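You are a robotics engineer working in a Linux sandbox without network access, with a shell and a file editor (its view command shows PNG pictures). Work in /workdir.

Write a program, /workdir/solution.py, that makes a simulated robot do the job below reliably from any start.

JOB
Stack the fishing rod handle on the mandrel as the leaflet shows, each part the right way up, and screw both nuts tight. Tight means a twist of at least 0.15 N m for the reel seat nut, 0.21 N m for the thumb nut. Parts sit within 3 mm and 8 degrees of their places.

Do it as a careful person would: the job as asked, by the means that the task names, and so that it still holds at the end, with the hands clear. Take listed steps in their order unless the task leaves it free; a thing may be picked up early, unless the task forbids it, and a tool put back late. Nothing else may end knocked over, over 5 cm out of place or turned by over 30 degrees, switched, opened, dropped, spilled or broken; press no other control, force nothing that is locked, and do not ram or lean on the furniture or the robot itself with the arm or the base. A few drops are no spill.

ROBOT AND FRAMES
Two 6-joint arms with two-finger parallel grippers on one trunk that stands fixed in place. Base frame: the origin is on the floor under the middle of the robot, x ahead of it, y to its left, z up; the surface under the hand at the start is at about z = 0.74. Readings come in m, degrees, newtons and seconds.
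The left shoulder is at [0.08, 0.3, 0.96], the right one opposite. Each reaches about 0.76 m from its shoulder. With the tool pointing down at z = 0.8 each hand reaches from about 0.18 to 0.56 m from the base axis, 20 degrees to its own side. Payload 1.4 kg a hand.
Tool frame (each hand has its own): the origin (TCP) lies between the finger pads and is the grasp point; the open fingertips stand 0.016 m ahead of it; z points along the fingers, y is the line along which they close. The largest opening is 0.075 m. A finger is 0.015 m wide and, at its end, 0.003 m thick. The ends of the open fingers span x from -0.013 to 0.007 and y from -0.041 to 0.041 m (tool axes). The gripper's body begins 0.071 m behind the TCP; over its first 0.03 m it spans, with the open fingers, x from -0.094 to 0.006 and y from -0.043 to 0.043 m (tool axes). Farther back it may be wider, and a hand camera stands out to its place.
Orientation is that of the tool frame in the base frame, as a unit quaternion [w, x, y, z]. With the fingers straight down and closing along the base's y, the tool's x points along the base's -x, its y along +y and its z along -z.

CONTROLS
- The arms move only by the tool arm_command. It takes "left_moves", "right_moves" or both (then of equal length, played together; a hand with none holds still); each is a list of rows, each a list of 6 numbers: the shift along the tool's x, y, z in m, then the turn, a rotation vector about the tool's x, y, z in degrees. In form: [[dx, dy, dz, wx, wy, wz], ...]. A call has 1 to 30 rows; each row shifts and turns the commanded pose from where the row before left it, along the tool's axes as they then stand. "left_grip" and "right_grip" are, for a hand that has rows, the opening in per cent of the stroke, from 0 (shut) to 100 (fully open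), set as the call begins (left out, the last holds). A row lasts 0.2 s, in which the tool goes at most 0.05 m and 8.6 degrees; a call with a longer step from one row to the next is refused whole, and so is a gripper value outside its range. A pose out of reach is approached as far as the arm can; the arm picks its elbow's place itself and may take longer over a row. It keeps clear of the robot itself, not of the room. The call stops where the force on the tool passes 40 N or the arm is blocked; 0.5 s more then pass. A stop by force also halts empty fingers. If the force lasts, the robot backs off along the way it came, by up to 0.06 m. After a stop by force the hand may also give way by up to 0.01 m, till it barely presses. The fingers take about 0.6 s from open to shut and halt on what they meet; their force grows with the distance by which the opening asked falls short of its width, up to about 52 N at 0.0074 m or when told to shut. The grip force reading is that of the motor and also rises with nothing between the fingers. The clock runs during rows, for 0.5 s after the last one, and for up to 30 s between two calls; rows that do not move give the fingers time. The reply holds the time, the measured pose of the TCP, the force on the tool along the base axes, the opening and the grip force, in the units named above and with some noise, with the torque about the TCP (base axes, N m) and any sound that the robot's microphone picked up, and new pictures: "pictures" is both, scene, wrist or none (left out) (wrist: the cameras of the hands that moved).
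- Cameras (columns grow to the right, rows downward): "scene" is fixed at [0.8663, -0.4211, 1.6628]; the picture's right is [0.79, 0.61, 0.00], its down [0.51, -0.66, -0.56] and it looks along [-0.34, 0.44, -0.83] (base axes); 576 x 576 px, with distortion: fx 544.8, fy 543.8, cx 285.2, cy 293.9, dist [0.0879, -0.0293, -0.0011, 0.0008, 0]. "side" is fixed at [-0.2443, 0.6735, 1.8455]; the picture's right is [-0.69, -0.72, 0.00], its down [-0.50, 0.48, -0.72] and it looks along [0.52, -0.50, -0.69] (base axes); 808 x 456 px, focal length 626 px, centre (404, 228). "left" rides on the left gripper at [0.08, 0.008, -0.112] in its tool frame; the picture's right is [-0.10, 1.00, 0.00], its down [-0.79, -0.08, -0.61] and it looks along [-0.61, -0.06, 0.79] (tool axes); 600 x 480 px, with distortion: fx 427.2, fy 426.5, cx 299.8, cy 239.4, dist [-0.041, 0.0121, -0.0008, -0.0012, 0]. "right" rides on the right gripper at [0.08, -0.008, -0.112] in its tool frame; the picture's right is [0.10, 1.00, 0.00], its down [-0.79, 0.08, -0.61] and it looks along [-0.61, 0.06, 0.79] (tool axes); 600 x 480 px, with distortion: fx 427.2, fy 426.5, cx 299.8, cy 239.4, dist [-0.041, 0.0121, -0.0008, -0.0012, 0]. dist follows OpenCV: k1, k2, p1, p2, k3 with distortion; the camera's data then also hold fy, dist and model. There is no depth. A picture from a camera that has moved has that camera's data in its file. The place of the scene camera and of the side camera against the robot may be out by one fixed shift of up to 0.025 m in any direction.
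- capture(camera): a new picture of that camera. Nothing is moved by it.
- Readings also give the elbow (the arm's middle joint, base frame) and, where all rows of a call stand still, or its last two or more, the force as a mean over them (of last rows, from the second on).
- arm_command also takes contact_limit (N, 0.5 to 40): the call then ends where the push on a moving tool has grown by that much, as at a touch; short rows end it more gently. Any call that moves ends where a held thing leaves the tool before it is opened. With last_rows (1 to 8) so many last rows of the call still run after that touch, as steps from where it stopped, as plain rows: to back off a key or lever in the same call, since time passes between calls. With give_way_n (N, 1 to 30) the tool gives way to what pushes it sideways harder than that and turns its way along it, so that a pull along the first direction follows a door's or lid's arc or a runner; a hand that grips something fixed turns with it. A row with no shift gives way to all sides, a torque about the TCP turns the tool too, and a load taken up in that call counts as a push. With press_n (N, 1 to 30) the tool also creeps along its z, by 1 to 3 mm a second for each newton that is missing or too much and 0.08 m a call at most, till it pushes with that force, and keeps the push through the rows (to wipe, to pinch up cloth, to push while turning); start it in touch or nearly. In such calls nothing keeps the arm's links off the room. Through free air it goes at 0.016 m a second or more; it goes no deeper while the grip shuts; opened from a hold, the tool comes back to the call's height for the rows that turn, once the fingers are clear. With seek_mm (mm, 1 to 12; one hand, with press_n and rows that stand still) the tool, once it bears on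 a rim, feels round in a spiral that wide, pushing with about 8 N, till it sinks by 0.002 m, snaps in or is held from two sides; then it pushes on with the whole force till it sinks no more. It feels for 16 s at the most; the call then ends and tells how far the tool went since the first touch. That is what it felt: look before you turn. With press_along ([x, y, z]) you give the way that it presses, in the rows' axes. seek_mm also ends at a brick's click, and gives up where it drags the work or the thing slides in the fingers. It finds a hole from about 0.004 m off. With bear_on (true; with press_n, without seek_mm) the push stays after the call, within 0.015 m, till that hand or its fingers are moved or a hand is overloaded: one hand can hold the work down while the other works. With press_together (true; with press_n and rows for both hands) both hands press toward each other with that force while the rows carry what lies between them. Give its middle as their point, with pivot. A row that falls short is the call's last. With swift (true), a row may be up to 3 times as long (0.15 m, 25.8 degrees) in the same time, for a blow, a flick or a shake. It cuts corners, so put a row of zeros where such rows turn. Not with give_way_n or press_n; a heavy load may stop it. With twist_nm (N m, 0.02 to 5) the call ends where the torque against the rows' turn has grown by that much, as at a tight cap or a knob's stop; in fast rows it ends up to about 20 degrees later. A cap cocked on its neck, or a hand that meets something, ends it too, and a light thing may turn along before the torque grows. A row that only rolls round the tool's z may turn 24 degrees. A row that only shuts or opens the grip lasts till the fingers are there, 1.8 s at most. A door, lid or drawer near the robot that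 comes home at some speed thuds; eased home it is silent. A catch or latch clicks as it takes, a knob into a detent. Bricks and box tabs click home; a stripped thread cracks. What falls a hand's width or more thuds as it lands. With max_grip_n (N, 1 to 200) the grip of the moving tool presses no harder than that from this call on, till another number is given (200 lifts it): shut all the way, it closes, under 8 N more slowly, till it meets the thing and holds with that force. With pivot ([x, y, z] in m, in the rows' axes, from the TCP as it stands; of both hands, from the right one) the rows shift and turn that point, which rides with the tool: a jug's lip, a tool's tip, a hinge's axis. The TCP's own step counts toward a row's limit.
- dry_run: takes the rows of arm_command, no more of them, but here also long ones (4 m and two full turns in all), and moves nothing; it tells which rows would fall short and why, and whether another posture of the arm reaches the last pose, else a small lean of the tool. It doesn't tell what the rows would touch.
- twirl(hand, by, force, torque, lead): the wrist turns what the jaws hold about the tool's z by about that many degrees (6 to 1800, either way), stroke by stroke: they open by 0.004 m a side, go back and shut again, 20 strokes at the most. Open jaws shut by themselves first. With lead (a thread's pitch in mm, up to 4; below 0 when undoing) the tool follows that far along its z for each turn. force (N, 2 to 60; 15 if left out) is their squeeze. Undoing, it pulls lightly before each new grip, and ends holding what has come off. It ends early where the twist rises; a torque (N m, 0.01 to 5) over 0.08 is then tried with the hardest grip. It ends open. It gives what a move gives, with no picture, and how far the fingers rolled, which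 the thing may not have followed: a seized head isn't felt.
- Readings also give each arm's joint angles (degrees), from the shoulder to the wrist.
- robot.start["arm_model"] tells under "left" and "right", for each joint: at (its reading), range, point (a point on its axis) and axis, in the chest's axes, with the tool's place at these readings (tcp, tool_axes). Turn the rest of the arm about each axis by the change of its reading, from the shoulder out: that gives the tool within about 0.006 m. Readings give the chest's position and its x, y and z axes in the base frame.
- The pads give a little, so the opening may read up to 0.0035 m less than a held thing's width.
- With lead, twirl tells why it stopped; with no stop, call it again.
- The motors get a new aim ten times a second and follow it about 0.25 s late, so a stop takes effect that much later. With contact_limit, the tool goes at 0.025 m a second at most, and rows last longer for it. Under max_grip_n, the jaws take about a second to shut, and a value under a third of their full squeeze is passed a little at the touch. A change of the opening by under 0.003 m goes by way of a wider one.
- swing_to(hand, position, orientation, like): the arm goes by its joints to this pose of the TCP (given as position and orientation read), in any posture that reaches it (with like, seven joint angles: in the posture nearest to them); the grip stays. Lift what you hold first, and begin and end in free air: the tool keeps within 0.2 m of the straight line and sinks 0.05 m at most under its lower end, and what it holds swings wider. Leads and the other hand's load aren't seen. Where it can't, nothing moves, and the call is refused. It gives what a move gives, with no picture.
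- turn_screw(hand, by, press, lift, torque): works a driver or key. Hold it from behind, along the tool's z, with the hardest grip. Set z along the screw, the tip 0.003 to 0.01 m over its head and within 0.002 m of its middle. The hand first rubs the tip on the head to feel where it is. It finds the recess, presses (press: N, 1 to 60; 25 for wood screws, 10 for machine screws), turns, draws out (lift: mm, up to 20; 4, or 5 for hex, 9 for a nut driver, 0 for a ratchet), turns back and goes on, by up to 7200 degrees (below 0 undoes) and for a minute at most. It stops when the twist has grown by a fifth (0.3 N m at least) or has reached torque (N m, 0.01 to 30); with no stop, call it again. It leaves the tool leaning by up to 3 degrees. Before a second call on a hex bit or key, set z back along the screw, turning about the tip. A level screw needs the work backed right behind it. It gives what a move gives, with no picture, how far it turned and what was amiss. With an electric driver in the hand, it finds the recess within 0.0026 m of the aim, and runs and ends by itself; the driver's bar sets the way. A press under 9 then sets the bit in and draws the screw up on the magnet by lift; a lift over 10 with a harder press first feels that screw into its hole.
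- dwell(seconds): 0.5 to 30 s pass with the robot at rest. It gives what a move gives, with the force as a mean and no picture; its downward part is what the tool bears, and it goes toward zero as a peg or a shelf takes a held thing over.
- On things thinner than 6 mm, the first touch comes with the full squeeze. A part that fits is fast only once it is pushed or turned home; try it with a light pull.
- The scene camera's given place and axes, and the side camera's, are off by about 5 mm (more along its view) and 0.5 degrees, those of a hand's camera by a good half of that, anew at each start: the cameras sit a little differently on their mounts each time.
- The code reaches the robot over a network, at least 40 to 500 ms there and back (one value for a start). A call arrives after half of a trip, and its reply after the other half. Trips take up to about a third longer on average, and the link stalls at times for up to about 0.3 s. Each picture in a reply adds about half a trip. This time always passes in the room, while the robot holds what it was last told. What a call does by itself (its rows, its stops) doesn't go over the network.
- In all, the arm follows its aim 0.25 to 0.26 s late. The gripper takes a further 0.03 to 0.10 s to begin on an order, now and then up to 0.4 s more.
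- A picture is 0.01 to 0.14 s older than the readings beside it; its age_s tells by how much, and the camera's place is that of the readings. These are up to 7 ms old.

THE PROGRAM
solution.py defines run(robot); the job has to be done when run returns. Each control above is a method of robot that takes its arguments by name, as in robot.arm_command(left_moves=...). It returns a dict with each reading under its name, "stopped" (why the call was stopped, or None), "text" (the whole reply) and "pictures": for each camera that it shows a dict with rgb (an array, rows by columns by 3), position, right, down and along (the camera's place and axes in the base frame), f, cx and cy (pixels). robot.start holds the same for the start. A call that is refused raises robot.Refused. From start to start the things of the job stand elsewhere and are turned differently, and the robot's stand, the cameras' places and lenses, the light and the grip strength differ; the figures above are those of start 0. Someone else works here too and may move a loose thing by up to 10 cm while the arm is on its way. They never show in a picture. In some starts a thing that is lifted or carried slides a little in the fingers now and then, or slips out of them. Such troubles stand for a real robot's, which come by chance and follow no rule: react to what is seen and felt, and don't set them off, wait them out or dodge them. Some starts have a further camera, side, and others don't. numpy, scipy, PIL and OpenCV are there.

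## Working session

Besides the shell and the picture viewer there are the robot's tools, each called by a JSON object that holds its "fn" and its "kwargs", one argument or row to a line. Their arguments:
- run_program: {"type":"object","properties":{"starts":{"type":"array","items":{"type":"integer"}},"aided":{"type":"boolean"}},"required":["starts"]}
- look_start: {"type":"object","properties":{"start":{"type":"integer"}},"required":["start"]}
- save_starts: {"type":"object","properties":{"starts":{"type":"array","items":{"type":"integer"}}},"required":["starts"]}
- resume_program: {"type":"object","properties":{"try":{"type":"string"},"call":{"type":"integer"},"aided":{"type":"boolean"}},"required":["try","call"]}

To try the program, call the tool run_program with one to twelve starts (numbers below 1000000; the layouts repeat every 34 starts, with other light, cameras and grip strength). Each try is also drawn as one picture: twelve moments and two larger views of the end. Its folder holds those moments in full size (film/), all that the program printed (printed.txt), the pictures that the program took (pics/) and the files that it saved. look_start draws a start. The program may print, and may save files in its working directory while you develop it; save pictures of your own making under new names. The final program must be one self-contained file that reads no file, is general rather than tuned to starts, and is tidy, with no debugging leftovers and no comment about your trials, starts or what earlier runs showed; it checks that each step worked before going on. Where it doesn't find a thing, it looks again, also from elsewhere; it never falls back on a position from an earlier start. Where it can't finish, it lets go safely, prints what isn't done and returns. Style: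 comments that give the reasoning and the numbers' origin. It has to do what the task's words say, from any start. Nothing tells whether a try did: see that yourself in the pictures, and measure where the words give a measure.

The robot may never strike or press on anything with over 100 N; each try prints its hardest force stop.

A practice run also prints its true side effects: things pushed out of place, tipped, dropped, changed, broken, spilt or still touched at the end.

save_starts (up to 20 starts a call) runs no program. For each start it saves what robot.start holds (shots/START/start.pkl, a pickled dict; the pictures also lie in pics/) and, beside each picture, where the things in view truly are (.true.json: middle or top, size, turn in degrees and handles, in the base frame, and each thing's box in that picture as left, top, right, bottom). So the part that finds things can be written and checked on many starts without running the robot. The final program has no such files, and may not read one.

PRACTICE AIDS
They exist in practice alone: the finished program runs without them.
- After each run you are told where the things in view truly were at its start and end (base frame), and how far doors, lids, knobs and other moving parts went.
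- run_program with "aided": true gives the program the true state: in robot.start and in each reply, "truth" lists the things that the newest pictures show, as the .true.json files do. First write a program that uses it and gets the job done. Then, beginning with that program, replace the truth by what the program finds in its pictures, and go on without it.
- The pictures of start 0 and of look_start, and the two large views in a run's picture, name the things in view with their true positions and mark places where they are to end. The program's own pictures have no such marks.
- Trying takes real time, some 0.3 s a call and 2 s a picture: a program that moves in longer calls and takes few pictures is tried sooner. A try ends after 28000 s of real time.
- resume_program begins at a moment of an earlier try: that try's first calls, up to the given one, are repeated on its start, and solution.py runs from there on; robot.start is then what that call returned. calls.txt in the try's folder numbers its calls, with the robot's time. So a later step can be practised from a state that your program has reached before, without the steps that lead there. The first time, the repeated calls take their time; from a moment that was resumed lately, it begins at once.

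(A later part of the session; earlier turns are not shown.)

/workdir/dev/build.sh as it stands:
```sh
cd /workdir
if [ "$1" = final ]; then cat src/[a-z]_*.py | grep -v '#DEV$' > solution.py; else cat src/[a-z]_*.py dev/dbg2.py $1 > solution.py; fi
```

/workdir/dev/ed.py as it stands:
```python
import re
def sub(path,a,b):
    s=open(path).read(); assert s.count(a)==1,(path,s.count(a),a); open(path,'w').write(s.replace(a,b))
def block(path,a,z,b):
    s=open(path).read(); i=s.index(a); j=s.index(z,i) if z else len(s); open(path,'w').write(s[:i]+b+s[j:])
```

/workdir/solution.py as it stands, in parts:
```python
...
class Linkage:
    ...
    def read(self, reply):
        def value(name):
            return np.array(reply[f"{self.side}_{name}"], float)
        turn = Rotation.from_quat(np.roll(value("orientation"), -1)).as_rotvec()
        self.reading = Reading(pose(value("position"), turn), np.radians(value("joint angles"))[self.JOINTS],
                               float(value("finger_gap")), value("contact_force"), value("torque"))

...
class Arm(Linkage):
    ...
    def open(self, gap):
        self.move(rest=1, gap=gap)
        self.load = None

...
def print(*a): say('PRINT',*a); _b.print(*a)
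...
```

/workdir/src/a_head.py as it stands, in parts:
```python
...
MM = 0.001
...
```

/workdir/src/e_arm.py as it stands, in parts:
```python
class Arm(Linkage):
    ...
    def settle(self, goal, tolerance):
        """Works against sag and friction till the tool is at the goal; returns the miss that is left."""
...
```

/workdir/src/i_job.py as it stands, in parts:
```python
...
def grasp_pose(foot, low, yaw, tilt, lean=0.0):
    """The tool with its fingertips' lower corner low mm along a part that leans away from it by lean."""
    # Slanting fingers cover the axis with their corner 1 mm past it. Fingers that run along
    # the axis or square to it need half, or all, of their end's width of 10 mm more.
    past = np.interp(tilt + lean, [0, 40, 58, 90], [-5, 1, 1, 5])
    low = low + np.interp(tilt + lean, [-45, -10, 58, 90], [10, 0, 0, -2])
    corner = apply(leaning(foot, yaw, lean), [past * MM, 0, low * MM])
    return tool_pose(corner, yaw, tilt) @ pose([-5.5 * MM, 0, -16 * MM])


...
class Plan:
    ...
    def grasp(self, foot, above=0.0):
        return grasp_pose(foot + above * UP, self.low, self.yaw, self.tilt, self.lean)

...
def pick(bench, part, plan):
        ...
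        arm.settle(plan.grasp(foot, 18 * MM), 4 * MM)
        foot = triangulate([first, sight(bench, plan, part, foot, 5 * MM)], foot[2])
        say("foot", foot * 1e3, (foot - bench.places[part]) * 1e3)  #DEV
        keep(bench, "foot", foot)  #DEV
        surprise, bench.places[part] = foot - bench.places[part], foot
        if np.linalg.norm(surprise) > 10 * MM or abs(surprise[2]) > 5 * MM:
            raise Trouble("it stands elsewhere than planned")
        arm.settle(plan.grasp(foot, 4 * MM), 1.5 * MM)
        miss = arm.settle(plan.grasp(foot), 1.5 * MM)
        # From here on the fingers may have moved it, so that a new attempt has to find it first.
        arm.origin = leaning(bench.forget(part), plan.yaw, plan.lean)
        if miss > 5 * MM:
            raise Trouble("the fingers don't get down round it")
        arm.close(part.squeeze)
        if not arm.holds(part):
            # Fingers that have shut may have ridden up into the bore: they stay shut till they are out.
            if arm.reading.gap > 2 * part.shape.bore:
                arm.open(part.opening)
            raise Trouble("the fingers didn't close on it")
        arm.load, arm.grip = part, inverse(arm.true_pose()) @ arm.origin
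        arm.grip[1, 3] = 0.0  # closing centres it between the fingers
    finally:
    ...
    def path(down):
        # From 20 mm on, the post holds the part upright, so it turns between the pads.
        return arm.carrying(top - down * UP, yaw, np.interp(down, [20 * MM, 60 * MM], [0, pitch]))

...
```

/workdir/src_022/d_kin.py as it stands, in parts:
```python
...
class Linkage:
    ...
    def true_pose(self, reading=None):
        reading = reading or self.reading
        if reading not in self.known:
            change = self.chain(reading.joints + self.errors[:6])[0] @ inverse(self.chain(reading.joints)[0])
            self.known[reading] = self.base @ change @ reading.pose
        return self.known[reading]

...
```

```bash
cd /workdir; cat > /tmp/a.py <<'E'
import glob,re,collections
C=collections.defaultdict(list)
for d in sorted(glob.glob('/workdir/runs/03[12]*')):
    L=open(d+'/out.txt').read().split('\n'); last=0
    for i,l in enumerate(L):
        if re.match('R [A-H] ',l):
            g=[(float(a),int(b)) for x in L[last:i] for a,b in re.findall(r' g([\d.]+)/(-?\d+)',x) if float(a)<25]
            last=i; t=l.split()
            C[t[1]].append((d[-2:],t[2:5],' '.join(f'{a}/{b}' for a,b in g[:5])))
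for k in sorted(C):
    print(k)
    for r in C[k]: print('  ',r[0],*r[1],'|',r[2])
E
python3 /tmp/a.py; grep VAR= runs/031_start18/solution.py
```

```text
A
   18 27 1.6 0.2 | 17.5/2 17.5/2 17.5/2 17.5/3
   18 12 5.3 4.3 | 15.1/2 0.0/17 0.0/17
   18 18 1.4 0.3 | 16.8/5 16.3/3 16.3/3 16.3/3
   18 24 0.6 -0.0 | 17.8/3 17.8/3 17.8/3 17.8/4
   18 0 1.5 0.7 | 14.4/3 0.0/39 0.0/39
   18 27 1.1 0.2 | 16.6/3 16.6/2 16.6/3 16.5/3
   23 24 0.2 1.0 | 17.8/4 17.8/4 17.8/4 17.8/4
   23 6 0.6 0.8 | 17.8/3 17.8/2 17.8/2 17.8/2
   23 4 1.9 1.0 | 14.7/2 0.0/27 0.0/26
   23 1 1.4 1.1 | 0.0/4 0.0/4
   23 26 2.6 1.1 | 16.5/4 0.0/0 0.0/0
   23 9 1.0 0.4 | 17.9/3 0.0/3 0.0/4
   25 1 -0.0 0.6 | 0.0/32 0.0/32
   25 1 0.8 0.6 | 0.0/32 0.0/32
   25 30 2.1 0.2 | 17.4/1 17.4/2 17.4/2 17.4/2
   25 2 1.3 0.6 | 17.7/6 17.7/6 17.7/6 17.7/6
   25 8 2.2 0.5 | 17.9/4 17.9/3 17.9/4 17.9/3
   25 12 1.6 0.7 | 17.9/3 17.9/3 17.9/3 17.9/3
B
   18 25 1.6 0.3 | 15.4/2 0.0/2 0.0/2
   18 1 0.1 -0.2 | 17.3/6 16.6/3 16.6/3 17.3/5
   18 13 1.1 0.4 | 14.3/2 0.0/39 0.0/39
   18 4 1.8 0.6 | 17.5/3 17.4/3 17.4/3 17.3/2
   18 17 1.8 0.7 | 15.0/4 0.0/35 0.0/35
   18 27 1.0 0.6 | 17.8/1 14.3/3 14.3/3 14.5/4
   23 13 2.4 1.7 | 0.0/15 0.0/15
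   23 12 0.7 1.2 | 16.2/2 14.2/4 14.2/4 14.2/4
   23 28 0.6 0.4 | 17.8/4 17.8/4 17.8/4 17.8/4
   23 9 0.2 0.6 | 17.9/3 17.9/3 17.9/3 17.9/3
   23 3 1.5 0.7 | 17.4/2 0.0/24 0.0/24
   23 13 0.7 1.2 | 17.0/5 16.6/3 16.6/4 16.5/3
   25 16 1.8 0.7 | 17.7/4 17.7/4 17.7/4 17.7/4
   25 24 2.1 1.8 | 0.0/0 0.0/0
   25 29 0.1 0.6 | 17.4/6 16.9/4 16.9/4 16.9/4
   25 30 0.9 0.8 | 16.9/7 16.9/6 16.9/6 16.9/7
   25 17 1.7 0.7 | 17.2/5 17.2/5 17.2/5 17.2/5
   25 13 1.1 0.9 | 17.9/4 17.9/4 17.7/3 17.7/3
C
   18 28 3.3 0.4 | 9.3/0 0.0/39
   18 9 1.4 -0.2 | 15.9/14 14.3/3 14.3/3 14.3/4
   18 6 2.8 -0.0 | 15.3/4 0.0/39 0.0/40
   18 8 3.0 0.6 | 16.9/4 0.0/19 0.0/19
   18 8 2.1 0.6 | 17.8/4 16.6/3 16.6/3 17.1/4
   18 10 1.8 0.4 | 16.6/16 16.2/3 16.2/3 16.3/4
   23 27 3.6 0.8 | 14.4/10 0.0/38 0.0/37
   23 22 3.5 0.6 | 15.5/6 0.0/18 0.0/18
   23 16 3.4 0.5 | 14.7/6 0.0/42 0.0/42
   23 13 3.2 0.4 | 0.0/35 0.0/35
   23 24 2.9 0.2 | 15.7/5 0.0/28 0.0/28
   23 26 2.8 0.6 | 16.6/7 0.6/0 0.6/0
   25 4 1.9 0.2 | 16.6/5 16.4/3 16.4/3 0.5/0
   25 12 4.2 1.8 | 2.6/59 2.9/8
   25 15 2.9 0.2 | 15.6/5 15.1/3 15.1/2 0.0/17
   25 12 2.6 0.3 | 17.7/5 17.7/4 17.4/4 17.2/16
   25 15 2.2 -0.1 | 17.9/5 17.7/4 17.7/4 16.9/18
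   25 25 2.1 0.6 | 17.4/8 17.2/7 16.9/6 16.9/6
D
   18 29 1.4 0.4 | 11.4/0 0.0/2
   18 27 0.3 0.2 | 17.8/2 17.8/2 17.8/2 17.8/3
   18 6 7.7 4.5 | 0.1/1 0.0/0
   18 11 0.3 0.9 | 17.5/2 17.5/2 17.5/3 17.5/2
   18 8 -0.8 -0.0 | 0.0/4 0.0/4
   18 23 -0.5 0.1 | 14.9/3 0.8/0 0.8/0
   23 19 1.5 1.1 | 17.0/7 16.2/3 16.2/3 16.3/3
   23 25 -0.0 0.4 | 0.0/4 0.0/5
   23 11 -0.1 0.1 | 17.9/5 17.9/5 17.9/5 17.9/5
   23 11 0.1 0.8 | 16.8/20 16.8/3 16.8/4 16.8/3
   23 18 2.9 1.7 | 17.3/6 16.8/3 16.8/2 17.8/5
   23 6 -0.1 0.6 | 16.6/6 16.3/4 16.3/4 16.3/3
   25 14 -0.5 0.9 | 16.6/2 0.0/46 0.0/46
   25 28 8.1 4.9 | 16.9/5 0.5/60 0.5/59
   25 12 0.4 0.9 | 17.7/5 17.7/5 17.7/4 17.7/4
   25 18 0.6 0.1 | 0.0/28 0.0/27
   25 4 -0.1 0.5 | 17.4/7 17.4/7 17.4/6 17.4/7
   25 23 -1.2 0.2 | 6.8/0 0.0/2
E
   18 1.8 0.4 4.6 | 18.3/1 15.1/6 14.5/4 14.5/3 14.5/3
   18 1.8 0.7 0.2 | 18.3/2 18.3/2 0.0/8 0.0/8
   18 1.6 0.2 2.6 | 18.4/0 16.3/5 16.1/2 15.9/3 16.1/3
   18 1.8 1.4 3.0 | 18.1/1 1.1/0 1.1/0
   18 1.2 1.3 -1.0 | 18.4/2 18.4/2 0.0/0 0.0/0
   18 1.4 1.2 8.0 | 18.1/1 0.0/39 0.0/39
   18 1.3 0.0 5.4 | 18.1/0 14.5/4 14.4/3 14.4/3 14.5/3
   23 -0.4 -0.1 -0.1 | 17.9/0 0.0/10 0.0/10
   23 0.6 1.4 0.3 | 18.2/2 17.8/3 17.8/2 17.8/2 17.8/2
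   23 0.7 1.3 0.5 | 18.2/1 17.4/5 17.8/3 17.8/3 17.8/4
   23 2.0 0.7 4.3 | 18.2/1 7.4/0 0.0/0
   23 1.2 1.1 -0.2 | 18.4/2 18.4/2 6.1/0 0.0/9
   23 1.2 1.1 2.0 | 18.6/1 14.9/4 0.0/27 0.0/28
   23 1.5 1.2 2.7 | 18.1/0 14.6/2 0.0/26 0.0/26
   25 0.4 0.7 0.5 | 18.2/1 17.4/7 17.4/7 17.4/7 17.4/8
   25 1.5 1.4 2.8 | 18.7/1 15.1/3 0.0/16 0.0/16
   25 0.8 0.6 0.5 | 18.2/0 17.4/6 16.9/3 16.9/2 16.9/3
   25 0.7 1.1 -0.2 | 18.2/0 0.0/12 0.0/12
F
   18 1.3 0.8 0.4 | 17.5/5 17.5/5 17.5/5 17.5/5
   18 1.5 1.3 -0.3 | 17.4/2 16.9/0 16.9/0 16.9/0
   18 0.1 0.7 1.0 | 17.4/2 17.4/2 17.4/2 17.4/2
   18 0.9 1.5 1.0 | 17.3/1 17.3/1 17.3/2 17.3/1
   18 1.5 0.9 0.7 | 17.4/2 16.9/0 16.9/0 16.9/0
   18 1.1 1.4 0.5 | 17.4/2 17.4/2 17.4/2 17.4/2
   18 1.7 0.9 0.6 | 14.5/0 16.6/0 16.6/0 16.6/0
   23 1.8 1.1 0.3 | 17.4/2 17.4/3 17.4/3 17.4/3
   23 0.8 0.7 1.1 | 17.3/3 16.8/1 16.8/1 16.8/0
   23 0.1 1.4 1.4 | 16.8/0 16.8/0 16.6/0 16.6/1
   23 1.9 1.0 0.4 | 17.4/3 17.0/0 17.0/0 17.0/0
   23 1.7 1.3 0.1 | 17.6/3 17.0/0 17.0/0 17.0/0
   23 1.0 1.4 0.3 | 17.8/3 17.3/1 17.3/0 17.3/1
   23 1.4 1.5 0.2 | 17.4/3 17.4/3 17.4/3 17.4/2
   25 2.0 1.1 0.9 | 17.7/6 17.4/4 17.4/5 17.4/4
   25 0.9 0.7 1.4 | 19.8/0 17.4/3 17.4/3 17.4/3
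   25 1.8 1.1 0.1 | 17.7/5 17.7/5 17.7/4 17.7/4
   25 1.5 0.7 0.7 | 17.9/4 16.4/0 16.4/0
G
   18 2.4 0.5 1.6 | 15.8/1 0.0/0 0.0/0
   18 0.7 1.9 0.9 | 16.5/3 7.9/0 0.0/0
   18 1.9 1.2 1.0 | 16.8/2 5.1/0 0.0/19
   18 1.4 1.9 -0.9 | 17.7/3 4.3/0 0.0/26
   18 2.2 0.4 1.5 | 16.3/2 0.1/0 0.1/0
   18 1.5 0.9 1.2 | 16.6/1 0.0/6 0.0/39
   18 1.6 1.1 1.2 | 16.6/5 16.2/3 16.2/3 16.2/3
   23 0.9 0.8 0.4 | 17.9/3 0.0/22 0.0/22
   23 -0.1 0.8 0.4 | 17.4/6 17.4/6 17.4/6 17.4/5
   23 1.2 0.9 1.4 | 17.1/2 0.0/42 0.0/42
   23 1.9 0.8 1.4 | 16.2/2 0.5/0 0.5/0
   23 0.9 0.6 0.8 | 17.0/20 17.6/6 17.6/5 17.6/6
   23 0.3 0.6 1.0 | 17.3/5 16.6/3 16.6/2 16.6/2
   23 1.9 0.7 2.5 | 16.3/4 16.2/3 16.2/2 16.0/3
   25 1.4 0.2 0.2 | 17.9/4 17.9/3 17.9/4 17.9/3
   25 0.8 0.6 -0.1 | 17.7/6 17.4/6 17.4/6 17.4/6
   25 1.1 0.9 -0.2 | 17.7/6 17.7/6 17.7/6 17.7/6
H
   18 1.4 0.4 4.1 | 19.9/0 17.3/1 13.7/2 0.9/0 0.9/0
   18 2.0 2.1 0.1 | 19.1/1 16.6/5 16.5/5 16.2/3 16.2/2
   18 0.4 1.1 5.9 | 19.1/0 14.1/4 14.1/4 0.0/39 0.0/40
   18 1.1 0.9 0.1 | 19.1/0 0.0/0 0.0/0 0.0/0
   18 0.7 1.1 2.8 | 19.1/0 14.7/4 14.7/4 0.0/26 0.0/26
   18 0.7 1.0 2.9 | 19.1/0 15.1/2 15.1/2 0.0/11 0.0/11
   18 1.5 0.9 2.6 | 19.2/0 15.8/2 15.6/2 0.0/0 0.0/0
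   23 1.2 1.0 5.6 | 19.0/0 15.4/2 0.0/9 0.0/9
   23 2.0 1.0 6.1 | 19.5/0 15.8/1 0.0/42 0.0/42
   23 -0.2 1.4 3.4 | 19.0/0 13.9/3 13.9/3 0.0/41 0.0/42
   23 1.0 0.5 2.5 | 19.5/0 15.7/5 15.7/5 0.0/11 0.0/10
   23 0.4 1.3 3.4 | 19.5/0 15.7/5 15.7/5 15.4/3 15.4/4
   23 2.3 1.4 2.9 | 19.7/0 14.6/4 14.6/3 0.0/41 0.0/42
   23 0.7 1.3 5.1 | 19.0/0 15.4/2 0.0/11 0.0/11
   25 0.6 0.8 0.2 | 20.0/0 17.4/6 17.4/6 17.4/6 17.4/6
   25 1.2 0.5 0.7 | 19.5/0 17.2/5 17.2/6 17.2/6 17.2/6
   25 0.4 0.7 -0.1 | 19.5/0 0.0/46 0.0/45 0.0/45
SEED=0; N=24; VAR=[('A',52,1,0,3,FAST,0),('B',52,1,0,3,SLOW,0),('C',52,1,-1,6,SLOW,0),('D',42,0,0,3,SLOW,0)]
```

```bash
cd /workdir; grep -B11 '^R H' runs/032_start23/out.txt | grep -v 'cap' | cut -c1-110 | head -44; python3 dev/cone.py 'check' '02[012]*' '030*' | cut -c1-170
```

```text
sight 0.92 0.02 [-0.5 -0.3 -0.1]
  #41 arm t45/63 R6 [ 485.8 -220.1  803. ] F[-0.6  1.   1.6] Tz-0.03 g35.0/0
sight 0.76 0.1 [ 1.1  0.9 -2.2]
  #43 arm t46/66 R2 [ 486.8 -219.2  786.1] F[-0.5 -0.1  0.1] Tz0.02 g35.0/0
  #44 arm t47/67 R1 [ 487.6 -219.3  782.3] F[-0.1 -1.9  1.1] Tz0.01 g35.0/0
  #45 arm t48/69 R1 [ 488.7 -219.2  782.9] F[ 0.  -0.5  0.6] Tz-0.02 g19.0/0
  #46 arm t49/72 R1 [ 490.2 -219.3  784.7] F[-1.2 -0.3  2.5] Tz-0.02 g15.4/2
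  #47 arm t51/75 R1 [ 492.2 -217.8  788. ] F[ 0.3  0.4 -1.1] Tz-0.03 g0.0/9 stopped in row 1 (right hand): the
  #48 arm t52/76 R3 [ 492.4 -217.7  826.3] F[ 0.2 -0.6 -1.2] Tz-0.01 g0.0/9
  #49 arm t53/77 R1 [ 492.3 -217.8  827. ] F[-0.4  0.3 -0.3] Tz0.0 g35.0/0
R H 1.2 1.0 5.6 0.0
--
  #93 arm t101/138 R6 [ 485.  -217.7  802.8] F[ 0.1 -0.8  1.3] Tz0.0 g34.6/0
sight 0.81 0.15 [-0.6  2.3 -2. ]
  #95 arm t102/141 R2 [ 486.5 -216.4  787. ] F[-0.4  0.1  1.1] Tz0.0 g34.6/0
  #96 arm t103/141 R1 [ 486.7 -216.3  786. ] F[0.2 0.7 0.7] Tz0.05 g34.6/0
  #97 arm t104/142 R1 [ 486.7 -216.3  782.2] F[-0.5 -0.3  1.3] Tz0.03 g34.6/0
  #98 arm t105/144 R1 [ 487.  -216.   782.1] F[-0.2 -0.9  1.9] Tz0.01 g19.5/0
  #99 arm t107/147 R1 [ 488.4 -216.2  784.2] F[-0.5  0.7  1.7] Tz0.02 g15.8/1
  #100 arm t108/151 R1 [ 491.6 -214.5  788.4] F[-0.8 -0.2  0.5] Tz0.05 g0.0/42 stopped in row 1 (right hand): 
  #101 arm t109/151 R3 [ 490.6 -215.1  825.8] F[-0.3  0.8 -0.2] Tz-0.02 g0.0/42
  #102 arm t110/152 R1 [ 490.5 -215.3  826.5] F[-0.9 -1.1 -0.4] Tz-0.05 g35.0/0
R H 2.0 1.0 6.1 0.0
--
  #145 arm t157/206 R6 [ 481.8 -218.   803.8] F[ 0.1 -0.5  0.7] Tz0.01 g35.0/0
sight 0.78 0.1 [ 2.2  2.4 -2.4]
  #147 arm t158/209 R2 [ 482.6 -217.6  786.8] F[-0.2 -0.7  1.8] Tz0.01 g35.0/0
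  #148 arm t159/209 R1 [ 482.1 -217.5  782.8] F[ 0.1 -0.2  0.5] Tz0.0 g35.0/0
  #149 arm t160/210 R1 [ 483.1 -217.7  782.3] F[-0.1 -0.6  0.9] Tz0.04 g19.0/0
  #150 arm t162/212 R1 [ 485.6 -216.3  786.3] F[0.1 0.2 0.4] Tz0.02 g13.9/3
  #151 arm t162/213 R1 [ 485.6 -216.3  786.3] F[ 0.3 -0.3 -0.1] Tz-0.02 g13.9/3
  #152 arm t164/215 R6 [ 484.7 -216.5  790.2] F[-0.5 -0.8  1.8] Tz-0.03 g0.0/41 stopped in row 3 (right hand):
  #153 arm t165/216 R3 [ 483.4 -217.8  824.8] F[ 0.8  0.6 -1.4] Tz-0.01 g0.0/42
  #154 arm t166/217 R1 [ 483.3 -217.6  825.5] F[-0.1  0.5  1.1] Tz-0.01 g35.0/0
R H -0.2 1.4 3.4 13.9 0.0
--
  #195 arm t206/265 R6 [ 460.6 -211.7  800.7] F[ 0.5 -0.1  1.1] Tz0.04 g35.5/0
sight 0.75 0.5 [ 3.1  2.5 -2.1]
  #197 arm t208/267 R2 [ 462.3 -210.6  784.7] F[ 0.2 -0.5  2.5] Tz0.03 g35.5/0
  #198 arm t208/269 R1 [ 462.2 -210.9  780.9] F[-1.4 -0.6  0.8] Tz-0.02 g35.5/0
  #199 arm t209/270 R1 [ 462.4 -210.5  781.2] F[-0.1 -0.2  1. ] Tz0.01 g19.5/0
  #200 arm t211/272 R1 [ 464.3 -210.6  783.4] F[-0.1 -0.2  1.5] Tz-0.01 g15.7/5
  #201 arm t211/273 R1 [ 464.3 -210.6  783.4] F[-0.8 -0.4  1.9] Tz-0.01 g15.7/5
  #202 arm t213/275 R6 [ 462.8 -209.7  791.4] F[-1.2 -0.7  1.4] Tz0.04 g0.0/11 stopped in row 4 (right hand): 
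020_15 503 wind r [ 0.6 -0.3  0.8] [ 0.7 -0.2 -0. ] Fz 1.2 0.0/36 35.2/0 !!  the fingers didn't close on it
020_15 518 wind r [1.2 0.2 0.4] [1.1 0.3 0.6] Fz 1.7 17.2/8 17.2/8 in hand fw 1.7 up 1.4 pitch -2
020_19 532 wind r [ 1.3 -0.4  1.2] [1.2 0.6 0.7] Fz 0.7 17.6/5 17.6/4 in hand fw 3.3 up 3.0 pitch -5
020_20 621 wind r [ 2.3 -0.3  0.8] [-0.2  0.7  0.9] Fz 1.7 17.3/7 16.8/4 in hand fw 4.7 up 2.7 pitch -4
020_3 553 wind r [1.2 0.4 1. ] [ 0.7 -0.4 -0.1] Fz 1.5 17.4/9 17.3/8 in hand fw 3.9 up 1.9 pitch -4
020_4 523 wind r [1.4 0.1 0.7] [ 0.5 -0.4  0.1] Fz 0.6 17.5/6 17.5/7 in hand fw 3.6 up 1.8 pitch -6Traceback (most recent call last):
  File "/workdir/dev/cone.py", line 6, in <module>
    try: r=Run(nm); ev=r.events
           ~~~^^^^
  File "/workdir/dev/rp.py", line 12, in __init__
    s.d='/workdir/runs/'+name.replace('_','_start'); s.L=load(s.d+'/log.pkl'); s.K=load(s.d+'/keep.pkl'); s.start=s.L[0][2]
                                                         ~~~~^^^^^^^^^^^^^^^^
  File "/workdir/dev/cr.py", line 4, in load
    f=open(p,'rb'); L=[]
FileNotFoundError: [Errno 2] No such file or directory: '/workdir/runs/021_start20/log.pkl'
```

```bash
cd /workdir; cat > /tmp/e.py <<'E'
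import sys; sys.path.insert(0,'/workdir/dev')
from ed import *
J='/workdir/src/i_job.py'
sub(J,"with their corner 1 mm past it.","with their corner just past it.")
sub(J,"[-5, 1, 1, 5]","[-5, 0.5, 0.6, 5]")
sub(J,"""        miss = arm.settle(plan.grasp(foot), 1.5 * MM)
""","""        miss = arm.settle(plan.grasp(foot), 1.5 * MM)
        if 0 <= plan.low < 1 and miss < 5 * MM:
            # A cone is held by its foot alone, with the very corners. These may touch the tray by now,
            # so only the level part of the miss is worked off.
            arm.settle(plan.grasp(foot, arm.true_pose()[2, 3] - plan.grasp(foot)[2, 3]), 0.5 * MM)
""")
E
python3 /tmp/e.py; sh dev/build.sh; cat dev/sl.py; OMP_NUM_THREADS=1 timeout 500 python3 dev/fake.py 5 md 2>&1 | tail -5
```

```text
import sys,glob,re
for p in sorted(glob.glob(f'/workdir/runs/{sys.argv[1]}/out.txt')):
    print(p.split('/')[-2]); line=''
    for l in open(p):
        w=l.split()
        if l.startswith('=='):
            if line: print(line[:230])
            line=' '+''.join(x[:4] for x in w[1:])[-8:].ljust(8)
        elif l.startswith('plan'): line+=f' {w[1][0]}{w[4]}'+(f'<{w[5]},{w[3]}>' if len(w)>6 and w[5] not in('0','-0') else '')
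        elif l.startswith('inspect'): line+=' I'+w[2][1:]
        elif l.startswith('measure'): line+=' M'
        elif l.startswith('slide'): line+=f' {float(w[2]):.0f}'+('*'*int(w[4]))+(f'/{float(w[3]):.0f}' if float(w[2])>float(w[3])-7 else '')
        elif l.startswith('PRINT'): line+=' !'+l.split(':')[-1].strip()[:25]
        elif l.startswith('home'): line+=' H'+re.search(r'[\d.]+ \[',l)[0][1:-2]+' '+l.split(']')[0].split()[-1]
    print(line[:230])
reel seat nut: the seat's collar can't be held
reel seat nut: the seat's collar can't be held
reel seat nut: the seat's collar can't be held
Stopped: three attempts failed. Not done: reel seat nut, tapered foregrip, winding check, clamp washer, thumb nut.
5 t 537 cpu 97 calls 423 ['reel seat nut', 'tapered foregrip', 'winding check', 'clamp washer', 'thumb nut'] {('rod', 'butt cap'): 3.2, ('block', 'cushion ring'): 0.8, ('rod', 'reel seat nut'): -1.5}
```

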